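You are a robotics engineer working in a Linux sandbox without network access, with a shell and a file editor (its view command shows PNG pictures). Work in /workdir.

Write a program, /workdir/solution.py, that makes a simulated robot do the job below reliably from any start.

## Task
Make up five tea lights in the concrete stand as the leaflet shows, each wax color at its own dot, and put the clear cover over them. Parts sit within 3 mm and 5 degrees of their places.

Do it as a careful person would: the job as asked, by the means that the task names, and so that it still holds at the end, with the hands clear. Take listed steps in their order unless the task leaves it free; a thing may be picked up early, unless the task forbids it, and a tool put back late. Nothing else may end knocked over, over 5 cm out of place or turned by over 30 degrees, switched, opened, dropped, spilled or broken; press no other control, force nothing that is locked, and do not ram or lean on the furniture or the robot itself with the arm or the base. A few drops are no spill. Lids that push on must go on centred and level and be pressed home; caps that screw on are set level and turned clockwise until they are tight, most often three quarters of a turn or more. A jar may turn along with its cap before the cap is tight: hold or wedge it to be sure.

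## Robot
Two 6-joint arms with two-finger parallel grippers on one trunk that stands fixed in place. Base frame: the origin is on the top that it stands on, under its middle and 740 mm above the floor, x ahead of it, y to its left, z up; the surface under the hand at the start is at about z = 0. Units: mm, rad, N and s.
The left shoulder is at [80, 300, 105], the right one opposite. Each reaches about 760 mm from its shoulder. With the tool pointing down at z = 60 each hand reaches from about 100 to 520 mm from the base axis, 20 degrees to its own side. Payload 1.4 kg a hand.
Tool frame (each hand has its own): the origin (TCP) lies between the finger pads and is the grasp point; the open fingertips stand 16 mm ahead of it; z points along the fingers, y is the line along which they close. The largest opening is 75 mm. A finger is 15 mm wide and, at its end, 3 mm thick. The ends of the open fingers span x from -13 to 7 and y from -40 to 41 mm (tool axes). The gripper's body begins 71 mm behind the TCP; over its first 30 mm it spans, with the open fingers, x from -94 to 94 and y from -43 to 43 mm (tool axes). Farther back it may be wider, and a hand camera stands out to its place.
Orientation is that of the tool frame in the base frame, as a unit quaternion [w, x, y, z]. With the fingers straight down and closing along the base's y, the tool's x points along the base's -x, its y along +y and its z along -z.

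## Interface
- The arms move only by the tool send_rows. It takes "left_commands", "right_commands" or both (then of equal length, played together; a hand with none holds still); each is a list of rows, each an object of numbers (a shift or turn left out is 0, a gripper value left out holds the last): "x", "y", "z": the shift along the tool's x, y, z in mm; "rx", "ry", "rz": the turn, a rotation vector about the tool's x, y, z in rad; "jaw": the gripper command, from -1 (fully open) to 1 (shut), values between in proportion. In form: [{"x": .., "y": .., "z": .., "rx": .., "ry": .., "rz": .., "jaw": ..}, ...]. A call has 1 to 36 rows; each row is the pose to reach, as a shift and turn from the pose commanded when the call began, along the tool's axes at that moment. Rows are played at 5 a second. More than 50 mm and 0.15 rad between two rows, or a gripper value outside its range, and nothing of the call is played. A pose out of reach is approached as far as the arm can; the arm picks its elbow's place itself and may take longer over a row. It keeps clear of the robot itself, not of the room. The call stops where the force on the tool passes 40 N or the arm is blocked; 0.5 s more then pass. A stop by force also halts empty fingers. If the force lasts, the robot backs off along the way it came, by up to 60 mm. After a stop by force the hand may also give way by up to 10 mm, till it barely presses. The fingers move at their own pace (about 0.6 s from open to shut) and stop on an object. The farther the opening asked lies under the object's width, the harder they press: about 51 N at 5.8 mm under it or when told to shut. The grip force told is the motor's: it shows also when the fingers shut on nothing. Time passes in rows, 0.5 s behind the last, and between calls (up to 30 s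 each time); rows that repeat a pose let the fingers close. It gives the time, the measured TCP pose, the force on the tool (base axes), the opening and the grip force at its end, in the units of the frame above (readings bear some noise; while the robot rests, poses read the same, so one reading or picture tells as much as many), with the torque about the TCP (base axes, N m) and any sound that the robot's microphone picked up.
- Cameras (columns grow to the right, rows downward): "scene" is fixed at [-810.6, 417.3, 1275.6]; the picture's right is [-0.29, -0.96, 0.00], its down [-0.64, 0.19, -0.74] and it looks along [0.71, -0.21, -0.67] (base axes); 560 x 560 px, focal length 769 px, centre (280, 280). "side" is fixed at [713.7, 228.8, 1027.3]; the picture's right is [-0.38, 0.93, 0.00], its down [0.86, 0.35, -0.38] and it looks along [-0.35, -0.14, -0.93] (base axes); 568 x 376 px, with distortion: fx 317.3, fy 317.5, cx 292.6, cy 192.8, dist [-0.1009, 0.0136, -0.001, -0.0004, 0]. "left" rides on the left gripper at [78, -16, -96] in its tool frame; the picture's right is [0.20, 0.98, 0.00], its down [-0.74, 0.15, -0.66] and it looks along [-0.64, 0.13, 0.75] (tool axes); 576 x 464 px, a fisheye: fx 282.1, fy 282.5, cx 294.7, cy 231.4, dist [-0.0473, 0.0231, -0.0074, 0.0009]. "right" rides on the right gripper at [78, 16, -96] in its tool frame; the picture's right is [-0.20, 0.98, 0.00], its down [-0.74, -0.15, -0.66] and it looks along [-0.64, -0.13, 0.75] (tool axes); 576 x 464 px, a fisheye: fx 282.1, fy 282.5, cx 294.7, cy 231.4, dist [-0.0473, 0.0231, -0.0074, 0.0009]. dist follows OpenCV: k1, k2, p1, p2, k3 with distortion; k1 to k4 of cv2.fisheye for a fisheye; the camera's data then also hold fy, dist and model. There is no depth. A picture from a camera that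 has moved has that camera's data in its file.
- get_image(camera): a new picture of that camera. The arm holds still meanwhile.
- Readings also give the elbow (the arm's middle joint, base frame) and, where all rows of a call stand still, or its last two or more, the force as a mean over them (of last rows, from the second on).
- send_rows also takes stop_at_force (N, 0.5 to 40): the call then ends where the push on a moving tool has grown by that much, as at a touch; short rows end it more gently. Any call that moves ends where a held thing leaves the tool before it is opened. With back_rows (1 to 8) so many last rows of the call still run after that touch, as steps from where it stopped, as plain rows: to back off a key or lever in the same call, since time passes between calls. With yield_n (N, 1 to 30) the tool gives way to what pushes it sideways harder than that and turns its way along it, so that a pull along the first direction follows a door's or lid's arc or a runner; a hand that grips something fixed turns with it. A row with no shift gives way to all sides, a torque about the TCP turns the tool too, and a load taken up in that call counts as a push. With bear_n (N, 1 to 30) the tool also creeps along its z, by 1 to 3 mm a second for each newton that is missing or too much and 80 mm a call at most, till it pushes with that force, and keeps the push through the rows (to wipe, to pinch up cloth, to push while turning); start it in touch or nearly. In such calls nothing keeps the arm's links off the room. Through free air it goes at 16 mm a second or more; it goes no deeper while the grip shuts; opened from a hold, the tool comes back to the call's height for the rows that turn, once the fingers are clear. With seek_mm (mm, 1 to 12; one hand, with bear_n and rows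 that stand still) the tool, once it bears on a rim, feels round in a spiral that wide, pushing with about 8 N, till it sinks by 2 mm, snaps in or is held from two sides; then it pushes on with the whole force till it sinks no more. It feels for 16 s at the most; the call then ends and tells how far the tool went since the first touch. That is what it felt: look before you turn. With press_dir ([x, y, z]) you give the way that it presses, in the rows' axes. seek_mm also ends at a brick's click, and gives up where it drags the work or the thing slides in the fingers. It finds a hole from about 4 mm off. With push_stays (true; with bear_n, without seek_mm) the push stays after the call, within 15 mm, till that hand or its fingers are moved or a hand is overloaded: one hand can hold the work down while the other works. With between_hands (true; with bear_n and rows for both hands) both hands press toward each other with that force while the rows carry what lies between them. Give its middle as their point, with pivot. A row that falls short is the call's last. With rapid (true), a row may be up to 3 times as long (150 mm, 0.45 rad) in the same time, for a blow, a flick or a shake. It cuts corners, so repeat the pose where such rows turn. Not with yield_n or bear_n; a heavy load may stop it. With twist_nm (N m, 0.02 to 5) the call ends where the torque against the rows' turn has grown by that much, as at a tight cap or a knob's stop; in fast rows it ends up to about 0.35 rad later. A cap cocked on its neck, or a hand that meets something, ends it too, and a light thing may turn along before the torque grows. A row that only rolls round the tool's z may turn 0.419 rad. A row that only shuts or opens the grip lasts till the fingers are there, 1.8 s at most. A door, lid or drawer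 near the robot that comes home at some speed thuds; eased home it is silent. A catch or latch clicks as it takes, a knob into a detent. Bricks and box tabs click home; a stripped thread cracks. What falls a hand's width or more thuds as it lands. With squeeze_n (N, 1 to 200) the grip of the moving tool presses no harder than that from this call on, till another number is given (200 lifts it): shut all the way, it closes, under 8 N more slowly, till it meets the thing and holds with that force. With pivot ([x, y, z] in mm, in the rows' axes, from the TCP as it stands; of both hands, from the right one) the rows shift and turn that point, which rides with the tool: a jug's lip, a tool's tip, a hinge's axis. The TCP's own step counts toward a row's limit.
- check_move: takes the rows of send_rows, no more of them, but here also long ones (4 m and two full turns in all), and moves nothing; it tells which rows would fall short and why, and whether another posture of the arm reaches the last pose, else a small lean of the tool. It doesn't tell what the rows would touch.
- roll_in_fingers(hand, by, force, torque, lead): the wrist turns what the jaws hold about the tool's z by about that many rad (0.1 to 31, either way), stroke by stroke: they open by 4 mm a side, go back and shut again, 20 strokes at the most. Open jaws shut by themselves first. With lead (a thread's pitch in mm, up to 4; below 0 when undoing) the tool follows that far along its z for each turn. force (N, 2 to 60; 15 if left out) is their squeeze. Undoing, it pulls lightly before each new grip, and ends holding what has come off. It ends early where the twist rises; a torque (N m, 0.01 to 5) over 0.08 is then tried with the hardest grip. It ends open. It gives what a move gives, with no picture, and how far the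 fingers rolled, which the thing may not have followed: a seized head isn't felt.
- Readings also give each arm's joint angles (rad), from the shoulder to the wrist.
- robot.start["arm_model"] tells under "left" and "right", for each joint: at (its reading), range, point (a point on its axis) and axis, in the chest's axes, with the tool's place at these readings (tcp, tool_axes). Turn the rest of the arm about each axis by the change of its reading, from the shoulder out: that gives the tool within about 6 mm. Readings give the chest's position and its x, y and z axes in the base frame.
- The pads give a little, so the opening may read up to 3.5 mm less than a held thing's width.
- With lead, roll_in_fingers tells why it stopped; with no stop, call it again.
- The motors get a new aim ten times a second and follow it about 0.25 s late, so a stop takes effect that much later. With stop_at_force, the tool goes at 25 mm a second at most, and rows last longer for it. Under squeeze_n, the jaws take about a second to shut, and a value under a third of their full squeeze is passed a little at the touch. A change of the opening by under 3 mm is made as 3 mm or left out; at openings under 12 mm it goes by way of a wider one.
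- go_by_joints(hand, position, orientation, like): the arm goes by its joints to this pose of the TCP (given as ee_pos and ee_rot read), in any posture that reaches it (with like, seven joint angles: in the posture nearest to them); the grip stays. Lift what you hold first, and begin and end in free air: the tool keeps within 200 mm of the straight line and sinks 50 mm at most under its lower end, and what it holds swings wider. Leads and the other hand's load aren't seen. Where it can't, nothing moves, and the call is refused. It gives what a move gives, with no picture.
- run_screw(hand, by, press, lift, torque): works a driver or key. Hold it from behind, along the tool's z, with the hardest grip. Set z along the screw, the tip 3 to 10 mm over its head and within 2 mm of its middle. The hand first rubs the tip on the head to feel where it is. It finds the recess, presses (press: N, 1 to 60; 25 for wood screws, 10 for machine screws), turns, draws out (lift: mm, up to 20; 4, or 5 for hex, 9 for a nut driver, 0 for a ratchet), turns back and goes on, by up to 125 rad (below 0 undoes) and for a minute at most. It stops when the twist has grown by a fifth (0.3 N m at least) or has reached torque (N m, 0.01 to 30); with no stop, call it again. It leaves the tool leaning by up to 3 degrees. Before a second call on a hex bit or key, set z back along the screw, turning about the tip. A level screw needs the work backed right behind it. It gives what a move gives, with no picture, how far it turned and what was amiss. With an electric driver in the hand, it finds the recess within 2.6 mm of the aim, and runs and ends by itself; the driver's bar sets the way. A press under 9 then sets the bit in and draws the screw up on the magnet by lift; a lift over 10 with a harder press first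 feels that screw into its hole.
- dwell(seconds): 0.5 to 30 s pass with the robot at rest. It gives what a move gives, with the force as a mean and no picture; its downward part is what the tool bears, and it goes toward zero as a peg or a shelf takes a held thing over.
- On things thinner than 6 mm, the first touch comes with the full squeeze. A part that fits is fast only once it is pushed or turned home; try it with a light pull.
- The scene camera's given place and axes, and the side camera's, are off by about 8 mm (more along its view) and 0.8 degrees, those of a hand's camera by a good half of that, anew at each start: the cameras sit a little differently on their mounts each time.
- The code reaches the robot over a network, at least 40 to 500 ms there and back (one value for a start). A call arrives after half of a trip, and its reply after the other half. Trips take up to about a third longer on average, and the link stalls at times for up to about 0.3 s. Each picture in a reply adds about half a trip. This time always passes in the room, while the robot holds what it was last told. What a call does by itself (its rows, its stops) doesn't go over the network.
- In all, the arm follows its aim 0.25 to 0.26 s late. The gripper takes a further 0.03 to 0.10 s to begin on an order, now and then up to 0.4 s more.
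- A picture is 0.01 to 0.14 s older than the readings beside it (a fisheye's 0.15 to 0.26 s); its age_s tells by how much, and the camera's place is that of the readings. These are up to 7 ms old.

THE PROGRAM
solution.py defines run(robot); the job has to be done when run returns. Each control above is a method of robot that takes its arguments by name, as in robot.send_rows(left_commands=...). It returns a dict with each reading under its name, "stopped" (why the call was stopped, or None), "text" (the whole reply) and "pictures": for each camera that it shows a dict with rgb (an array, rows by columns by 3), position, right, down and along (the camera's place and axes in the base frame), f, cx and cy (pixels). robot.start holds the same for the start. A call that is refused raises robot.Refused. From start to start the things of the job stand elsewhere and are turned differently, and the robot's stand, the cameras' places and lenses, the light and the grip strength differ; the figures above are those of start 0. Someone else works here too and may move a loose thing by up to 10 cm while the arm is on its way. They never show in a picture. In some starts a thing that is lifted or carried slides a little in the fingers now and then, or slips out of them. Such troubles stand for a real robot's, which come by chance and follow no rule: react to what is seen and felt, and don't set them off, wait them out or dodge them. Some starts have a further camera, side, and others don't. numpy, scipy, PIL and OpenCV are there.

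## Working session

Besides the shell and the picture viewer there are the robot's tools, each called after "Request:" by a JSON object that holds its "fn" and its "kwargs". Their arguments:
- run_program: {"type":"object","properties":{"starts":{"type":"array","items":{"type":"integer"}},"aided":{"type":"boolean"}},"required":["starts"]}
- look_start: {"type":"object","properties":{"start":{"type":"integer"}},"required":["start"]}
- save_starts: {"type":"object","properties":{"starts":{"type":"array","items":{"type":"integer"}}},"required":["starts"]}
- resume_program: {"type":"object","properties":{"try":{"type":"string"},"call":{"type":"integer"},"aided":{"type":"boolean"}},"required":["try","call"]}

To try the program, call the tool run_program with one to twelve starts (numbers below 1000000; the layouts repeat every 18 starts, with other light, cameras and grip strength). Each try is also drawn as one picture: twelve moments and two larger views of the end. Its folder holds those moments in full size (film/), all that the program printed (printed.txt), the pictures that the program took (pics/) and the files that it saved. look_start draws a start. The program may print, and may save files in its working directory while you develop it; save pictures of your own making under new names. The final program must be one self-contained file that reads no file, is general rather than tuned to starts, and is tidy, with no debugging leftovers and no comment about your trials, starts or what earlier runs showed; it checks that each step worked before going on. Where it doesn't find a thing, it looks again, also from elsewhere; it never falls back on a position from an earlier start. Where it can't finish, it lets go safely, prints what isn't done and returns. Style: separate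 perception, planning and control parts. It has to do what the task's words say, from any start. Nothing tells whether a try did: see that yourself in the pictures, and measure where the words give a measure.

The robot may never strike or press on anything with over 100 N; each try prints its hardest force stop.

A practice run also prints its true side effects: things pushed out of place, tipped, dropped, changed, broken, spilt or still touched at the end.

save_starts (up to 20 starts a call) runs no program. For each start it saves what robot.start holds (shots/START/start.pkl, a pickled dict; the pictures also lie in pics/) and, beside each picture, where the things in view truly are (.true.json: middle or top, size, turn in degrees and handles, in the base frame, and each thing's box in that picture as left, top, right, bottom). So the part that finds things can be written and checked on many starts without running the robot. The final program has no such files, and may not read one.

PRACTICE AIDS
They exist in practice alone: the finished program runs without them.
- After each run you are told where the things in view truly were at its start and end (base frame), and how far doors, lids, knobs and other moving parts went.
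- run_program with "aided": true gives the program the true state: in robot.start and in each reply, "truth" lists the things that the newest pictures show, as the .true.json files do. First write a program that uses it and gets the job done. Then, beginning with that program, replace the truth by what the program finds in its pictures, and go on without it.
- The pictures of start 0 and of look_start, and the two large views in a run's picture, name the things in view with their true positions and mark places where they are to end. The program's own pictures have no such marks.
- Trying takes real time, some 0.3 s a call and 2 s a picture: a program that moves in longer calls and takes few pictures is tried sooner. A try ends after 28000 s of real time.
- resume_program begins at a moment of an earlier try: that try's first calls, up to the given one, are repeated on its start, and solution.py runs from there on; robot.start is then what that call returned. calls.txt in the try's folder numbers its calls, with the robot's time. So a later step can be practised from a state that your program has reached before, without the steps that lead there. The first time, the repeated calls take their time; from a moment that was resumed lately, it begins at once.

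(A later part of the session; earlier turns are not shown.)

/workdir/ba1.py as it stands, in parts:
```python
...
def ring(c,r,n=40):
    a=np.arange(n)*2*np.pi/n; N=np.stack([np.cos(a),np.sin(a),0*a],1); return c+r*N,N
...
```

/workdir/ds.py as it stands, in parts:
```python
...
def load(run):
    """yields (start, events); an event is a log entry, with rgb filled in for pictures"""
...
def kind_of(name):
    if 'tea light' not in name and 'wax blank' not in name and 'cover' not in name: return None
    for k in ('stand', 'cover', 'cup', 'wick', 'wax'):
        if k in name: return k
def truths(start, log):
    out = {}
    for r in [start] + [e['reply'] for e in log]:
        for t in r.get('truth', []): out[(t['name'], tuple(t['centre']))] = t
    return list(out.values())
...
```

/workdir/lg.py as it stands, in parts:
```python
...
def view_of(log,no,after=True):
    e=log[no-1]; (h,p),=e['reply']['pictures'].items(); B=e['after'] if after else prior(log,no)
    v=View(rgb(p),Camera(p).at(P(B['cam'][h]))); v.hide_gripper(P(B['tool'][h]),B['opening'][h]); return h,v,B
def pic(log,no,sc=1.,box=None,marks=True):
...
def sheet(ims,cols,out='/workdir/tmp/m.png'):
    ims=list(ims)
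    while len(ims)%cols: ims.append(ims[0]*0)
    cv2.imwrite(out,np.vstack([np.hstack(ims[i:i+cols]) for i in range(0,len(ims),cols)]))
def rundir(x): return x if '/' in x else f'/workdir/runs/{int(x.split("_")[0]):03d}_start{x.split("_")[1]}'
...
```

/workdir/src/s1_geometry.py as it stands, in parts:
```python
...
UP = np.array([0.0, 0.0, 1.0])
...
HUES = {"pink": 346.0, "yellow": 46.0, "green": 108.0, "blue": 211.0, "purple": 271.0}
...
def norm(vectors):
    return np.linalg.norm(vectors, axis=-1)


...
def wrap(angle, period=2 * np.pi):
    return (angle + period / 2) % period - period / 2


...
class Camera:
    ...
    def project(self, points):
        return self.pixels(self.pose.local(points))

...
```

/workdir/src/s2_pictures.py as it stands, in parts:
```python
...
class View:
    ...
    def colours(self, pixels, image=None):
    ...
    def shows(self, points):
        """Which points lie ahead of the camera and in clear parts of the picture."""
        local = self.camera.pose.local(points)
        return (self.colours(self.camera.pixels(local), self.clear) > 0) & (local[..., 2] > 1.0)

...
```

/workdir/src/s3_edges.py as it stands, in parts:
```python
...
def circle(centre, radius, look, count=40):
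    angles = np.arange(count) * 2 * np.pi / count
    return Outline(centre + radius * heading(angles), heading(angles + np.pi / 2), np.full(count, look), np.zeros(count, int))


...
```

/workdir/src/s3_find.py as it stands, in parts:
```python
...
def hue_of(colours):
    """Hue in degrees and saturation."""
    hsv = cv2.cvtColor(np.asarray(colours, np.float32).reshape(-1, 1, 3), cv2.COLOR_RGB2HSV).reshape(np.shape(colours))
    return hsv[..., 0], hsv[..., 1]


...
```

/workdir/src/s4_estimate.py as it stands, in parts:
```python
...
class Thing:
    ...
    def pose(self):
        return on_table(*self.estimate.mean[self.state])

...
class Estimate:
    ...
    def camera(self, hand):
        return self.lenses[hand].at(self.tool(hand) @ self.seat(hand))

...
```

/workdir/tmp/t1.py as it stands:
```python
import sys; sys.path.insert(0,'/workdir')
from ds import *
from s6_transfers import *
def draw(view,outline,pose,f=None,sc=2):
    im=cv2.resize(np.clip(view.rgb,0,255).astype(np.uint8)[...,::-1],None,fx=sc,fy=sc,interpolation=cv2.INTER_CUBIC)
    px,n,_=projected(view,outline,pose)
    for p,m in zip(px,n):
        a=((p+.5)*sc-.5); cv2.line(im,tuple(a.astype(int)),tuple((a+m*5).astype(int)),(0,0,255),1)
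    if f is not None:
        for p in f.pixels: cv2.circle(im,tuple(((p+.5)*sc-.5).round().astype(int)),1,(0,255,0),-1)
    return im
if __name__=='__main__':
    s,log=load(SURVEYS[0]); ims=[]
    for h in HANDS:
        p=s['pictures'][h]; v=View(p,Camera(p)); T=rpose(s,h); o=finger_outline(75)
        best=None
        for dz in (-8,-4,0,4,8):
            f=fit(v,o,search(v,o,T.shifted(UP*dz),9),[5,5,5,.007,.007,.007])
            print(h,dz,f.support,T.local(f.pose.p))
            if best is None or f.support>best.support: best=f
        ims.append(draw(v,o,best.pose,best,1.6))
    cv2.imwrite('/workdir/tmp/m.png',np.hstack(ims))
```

```bash
cd /workdir && cp -r src bak/c6 && cat ds.py | head -40; python3 lg.py 13_9 PIC | head -3; python3 lg.py 13_9 put_in | grep PIC | awk '{printf "%s ",$1}'; echo; python3 lg.py 13_13 put_in | grep PIC | awk '{printf "%s ",$1}'; echo; cat tmp/t10.py
```

```text
"""dev: dataset loader for recorded runs"""
import sys, pickle, glob, json, os
sys.path.insert(0, '/workdir/src')
import numpy as np, cv2
np.set_printoptions(precision=2, suppress=True, linewidth=190)
from scipy.spatial.transform import Rotation
from s1_geometry import *
def rpose(r, h):
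    q = r[h + '_ee_rot']; return Pose(r[h + '_ee_pos'], Rotation.from_quat([*q[1:], q[0]]).as_matrix())
def load(run):
    """yields (start, events); an event is a log entry, with rgb filled in for pictures"""
    start, log = pickle.load(open(f'{run}/rec.pkl', 'rb'))
    files = sorted((f for f in glob.glob(f'{run}/pics/*.png') if int(os.path.basename(f).split('_')[0]) > 0), key=lambda f: int(os.path.basename(f).split('_')[0]))
    shots = [(c, p) for e in log for c, p in e['reply'].get('pictures', {}).items()]
    files = files[len(files) - len(shots):] if len(files) > len(shots) else files
    for i, e in enumerate(log): e['no'] = i + 1
    for (c, p), f in zip(shots, files):
        assert f.endswith(c + '.png'), (c, f); p['file'] = f
    return start, log
def rgb(p):
    if 'rgb' not in p: p['rgb'] = cv2.imread(p['file'])[..., ::-1].copy()
    return p
def kind_of(name):
    if 'tea light' not in name and 'wax blank' not in name and 'cover' not in name: return None
    for k in ('stand', 'cover', 'cup', 'wick', 'wax'):
        if k in name: return k
def truths(start, log):
    out = {}
    for r in [start] + [e['reply'] for e in log]:
        for t in r.get('truth', []): out[(t['name'], tuple(t['centre']))] = t
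    return list(out.values())
SURVEYS = sorted(glob.glob('/workdir/runs/010_start*'))
57 59 61 63 65 68 81 83 85 87 90 110 112 114 117 153 155 157 159 161 163 166 178 180 182 184 187 199 201 203 205 207 209 211 214 226 228 230 233 246 247 249 251 253 255 271 272 
59 61 63 66 78 80 82 85 97 99 101 103 105 108 121 123 125 127 129 132 147 149 151 154 166 168 170 173 185 187 189 191 194 206 208 210 212 214 216 219 240 242 244 246 249 280 282 284 286 289 301 303 305 308 
from t1 import *
import time,s5_scene
def replay(run,verbose=True):
    s,log=load(run); est=Estimate({h:rpose(s,h) for h in HANDS},{h:Camera(s['pictures'][h]) for h in HANDS}); sc=Scene(s,est); shots=[]
    for e in log:
        if e['name']=='send_rows':
            for h in HANDS: est.follow(h,rpose(e['reply'],h))
        for h,p in e['reply']['pictures'].items(): shots.append(sc.shot(h,rgb(p),75))
    return s,log,est,sc,shots
def compare(sc,T):
    T=[t for t in T if kind_of(t['name'])]; A=[];B=[]; out=[]; pairs=[]
    for th in sc.things:
        c=[t for t in T if kind_of(t['name'])==th.kind]; t=min(c,key=lambda t:norm(th.place[:2]-t['centre'][:2])) if c else None
        if t is None or norm(th.place[:2]-t['centre'][:2])>25: out.append(f'FALSE {th.kind} {th.place[:2].round()} {th.hits}/{th.misses}')
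        else: pairs.append((th,t)); T.remove(t)
    A=np.array([th.place[:2] for th,t in pairs]); B=np.array([t['centre'][:2] for th,t in pairs]); a,b=A-A.mean(0),B-B.mean(0)
    ang=np.arctan2((a[:,0]*b[:,1]-a[:,1]*b[:,0]).sum(),(a*b).sum()); E=a@turn(2,ang)[:2,:2].T-b
    out+=[f'MISSED {t["name"]} {t["centre"]}' for t in T]
    return ' '.join(f'{th.kind[:2]}{th.hits}/{th.misses}:{norm(e):.1f}'+(f'({np.degrees(wrap(th.pose.yaw+ang-np.radians(t["yaw"]),np.pi)):.1f})' if th.kind in('stand','cover') else '') for (th,t),e in zip(pairs,E))+f' | shift {(B-A).mean(0).round()} {np.degrees(ang):.1f} '+'; '.join(out)
if __name__=='__main__':
    for run in SURVEYS:
        s,log,est,sc,shots=replay(run); t=time.time(); sc.survey(shots)
        print(run[-8:],f'{time.time()-t:.0f}s',''.join(str(sc.dot(k))[:2] for k in range(5)),compare(sc,truths(s,log)))
```

```bash
cd /workdir && python3 -c "
from lg import *
s,log=load(rundir('13_9'))
s2,log2=load(rundir('13_13'))
sheet([pic(log,n,1.25,(60,30,540,330),False) for n in (57,68,166,214,246,247)]+[pic(log2,n,1.25,(60,30,540,330),False) for n in (249,289,308)],3)"
```

```text
(no output)
```

View /workdir/tmp/m.png

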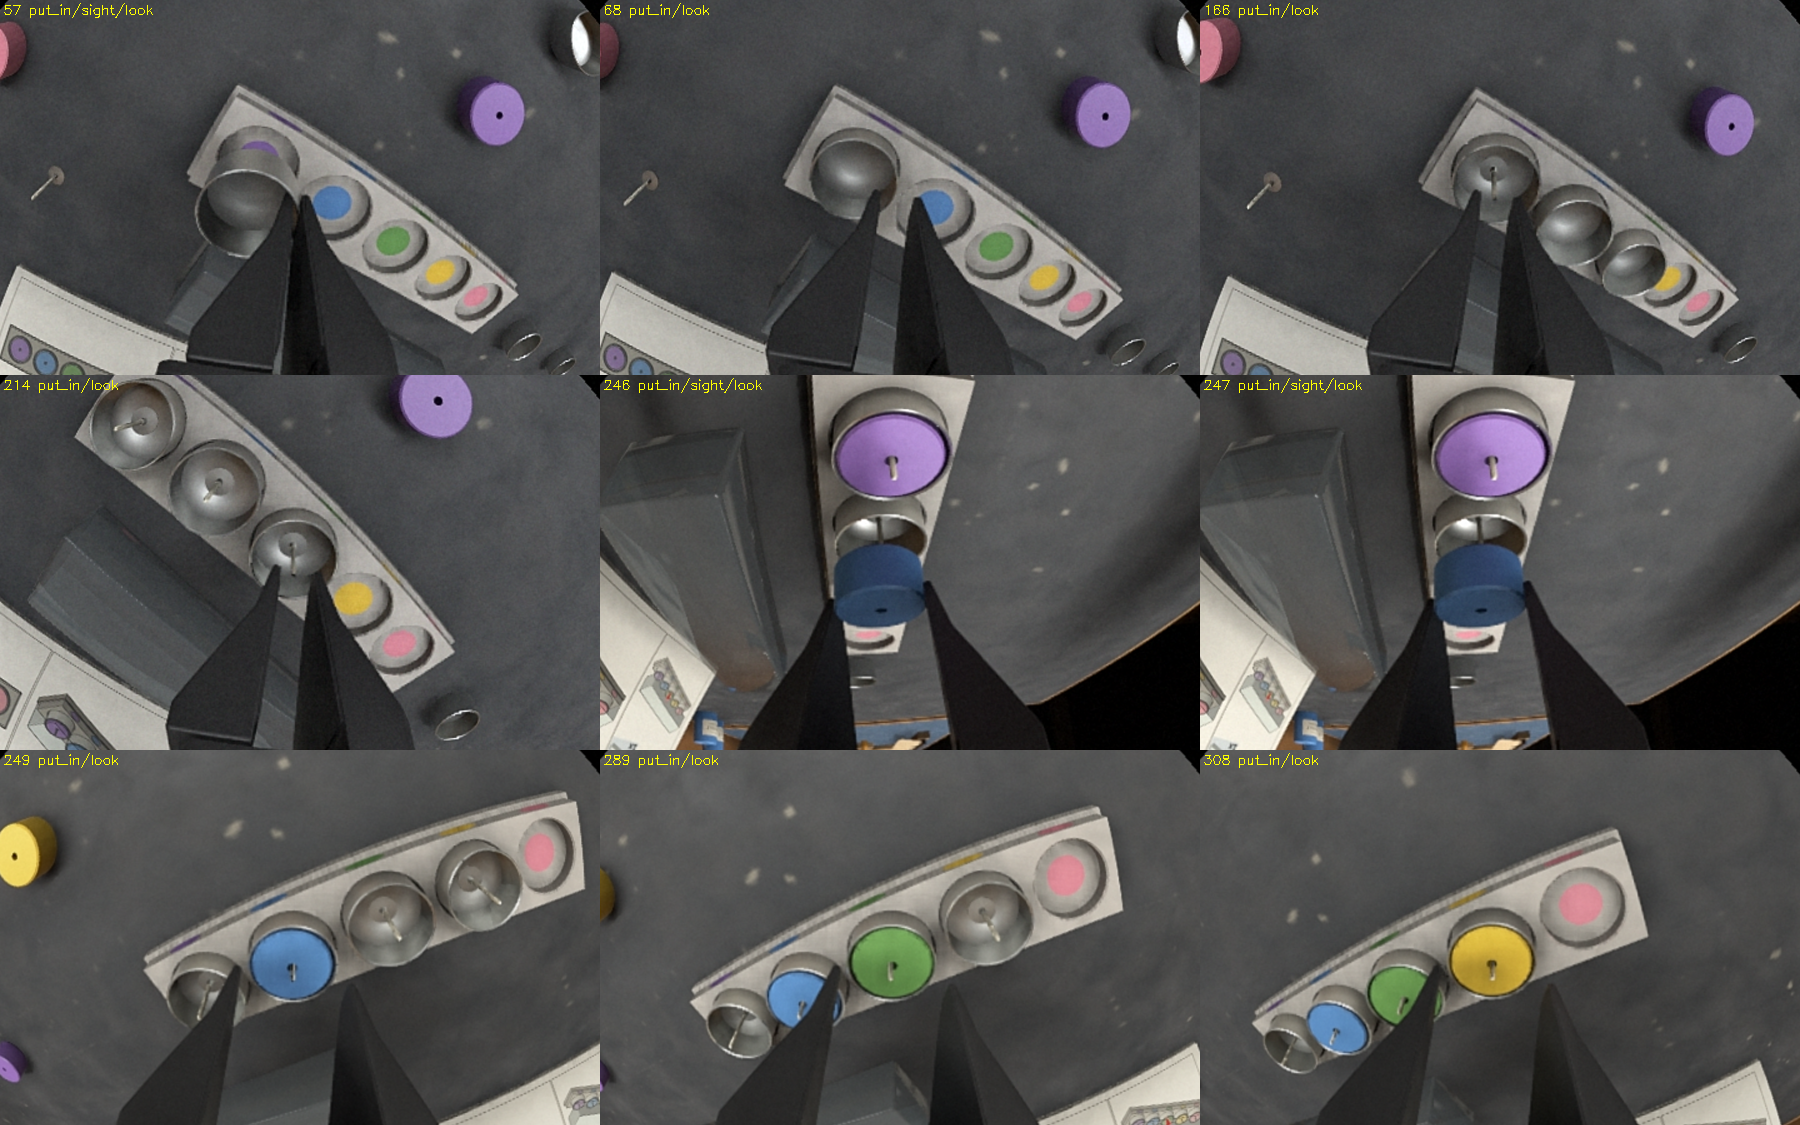

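```bash
cd /workdir && cat > tmp/h1.py <<'E'
import sys; sys.path.insert(0,'/workdir')
from lg import *
rows=[]
for run in sorted(glob.glob('/workdir/runs/013_start*')+glob.glob('/workdir/runs/010_start*')):
    s,log=load(run); T=[t for t in truths(s,log) if kind_of(t['name'])=='wax']
    if 'after' not in log[1]: continue
    for e in log:
        if e['name']!='get_image' or 'after' not in e: continue
        h,v,B=view_of(log,e['no'])
        for k,c,x,hi,m in B['things']:
            if k!='wax' or m: continue
            p=np.r_[x[:2],0]; t=min(T,key=lambda t:norm(t['centre'][:2]-p[:2]))
            if norm(t['centre'][:2]-p[:2])>25: continue
            d=norm(p-v.camera.pose.p); pts=p+circle(20*UP,10.,0,16).points
            if d>400 or not v.shows(pts).all() or v.camera.pose.p[2]<.4*d: continue
            raw=np.median(v.colours(v.camera.project(pts)),0); ring=p+np.vstack([circle(0*UP,r,0,24).points for r in (32,42)]); ring=ring[v.shows(ring)]
            cs=v.colours(v.camera.project(ring)); g=cs[np.ptp(cs,axis=1)<.35*cs.max(1)]
            loc=np.median(g,0) if len(g)>5 else v.table_colour
            rows.append((run[-11:],[n for n in HUES if n in t['name']][0],d,*raw,*v.table_colour,*loc))
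        e['reply']['pictures'][h].pop('rgb')
pickle.dump(rows,open('/workdir/tmp/hues.pkl','wb'))
for name in HUES:
    A=np.array([r[2:] for r in rows if r[1]==name])
    for lab,w in (('glob',A[:,4:7]),('loc',A[:,7:10])):
        hu,sa=hue_of(A[:,1:4]/w*80); dh=wrap(hu-HUES[name],360.)
        print(name,lab,len(A),np.percentile(dh,[0,1,10,50,90,99,100]).round(),np.percentile(sa,[0,1,50,99]).round(2))
E
python3 tmp/h1.py
```

```text
pink glob 150 [-176.   -2.    4.    5.    6.   15.   36.] [0.01 0.02 0.37 0.41]
pink loc 150 [-74.  -1.   4.   5.   7.  68. 120.] [0.01 0.03 0.37 0.41]
yellow glob 130 [-123.   -4.   -1.   -0.    4.   12.   13.] [0.01 0.47 0.65 0.74]
yellow loc 130 [-20.  -3.  -1.   0.   5.  13.  14.] [0.01 0.46 0.65 0.74]
green glob 181 [-122.  -35.  -10.   -9.   -7.   60.  127.] [0.01 0.01 0.46 0.5 ]
green loc 181 [-125.  -16.  -11.   -9.   -7.   65.   83.] [0.01 0.02 0.46 0.49]
blue glob 134 [ -0.  -0.   0.   1.   2. 151. 175.] [0.01 0.02 0.52 0.54]
blue loc 134 [-172.  -91.   -0.    0.    2.    5.  161.] [0.01 0.03 0.52 0.54]
purple glob 190 [-50.  -0.   1.   2.   6.  61. 123.] [0.02 0.24 0.38 0.44]
purple loc 190 [-167.   -2.    1.    3.    5.   55.  124.] [0.01 0.23 0.38 0.44]
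```

```bash
cd /workdir && cat > tmp/h2.py <<'E'
import sys; sys.path.insert(0,'/workdir')
from lg import *
rows=pickle.load(open('/workdir/tmp/hues.pkl','rb'))
for r in rows:
    A=np.array(r[2:]); hu,sa=hue_of(A[1:4]/A[4:7]*80); h2,s2=hue_of(A[1:4]/A[7:10]*80)
    if sa>.12 and abs(wrap(hu-HUES[r[1]],360.))>13: print(r[0],r[1],A.round(),np.round([hu,sa,h2,s2],2))
E
python3 tmp/h2.py
```

```text
013_start13 purple [179.  53.  32.  50.  82.  82.  80.  49.  47.  46.] [306.44   0.4  300.     0.39]
013_start13 purple [154.  34.  16.  21.  77.  76.  75.  40.  37.  36.] [341.22   0.53 336.76   0.5 ]
013_start13 purple [189.  58.  36.  60.  74.  74.  73.  46.  44.  43.] [293.31   0.41 287.47   0.41]
013_start13 purple [163.  35.  17.  26.  73.  73.  72.  39.  38.  36.] [330.78   0.51 325.04   0.5 ]
/013_start2 green [205.  50.  66.  37.  68.  68.  69.  43.  42.  43.] [91.76  0.45 92.46  0.45]
/013_start2 green [197.  42.  53.  31.  65.  66.  66.  36.  35.  35.] [87.18  0.43 90.94  0.41]
/013_start3 green [214.  59.  83.  41.  72.  74.  75.  44.  44.  44.] [91.36  0.51 93.37  0.49]
/013_start3 green [225.  61.  85.  44.  73.  75.  76.  41.  41.  41.] [92.81  0.49 94.87  0.48]
/013_start3 green [206.  55.  76.  41.  65.  67.  68.  32.  33.  33.] [92.86  0.47 93.    0.46]
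/013_start3 green [198.  65.  91.  48.  76.  78.  79.  38.  39.  37.] [92.9   0.48 95.08  0.45]
/013_start3 green [198.  59.  84.  43.  69.  70.  72.  34.  35.  34.] [93.97  0.49 96.13  0.48]
/013_start3 green [232.  55.  78.  40.  69.  71.  72.  37.  37.  38.] [92.29  0.5  93.74  0.5 ]
/013_start5 purple [212.  61.  42.  70.  78.  81.  83.  45.  46.  48.] [288.24   0.39 287.66   0.38]
/013_start5 purple [214.  58.  39.  65.  75.  78.  80.  42.  42.  45.] [290.87   0.39 291.39   0.36]
/013_start5 purple [206.  44.  29.  48.  68.  71.  73.  34.  34.  34.] [297.34   0.39 291.31   0.4 ]
/013_start5 purple [206.  58.  40.  67.  77.  80.  82.  41.  42.  43.] [289.48   0.39 287.4    0.39]
```

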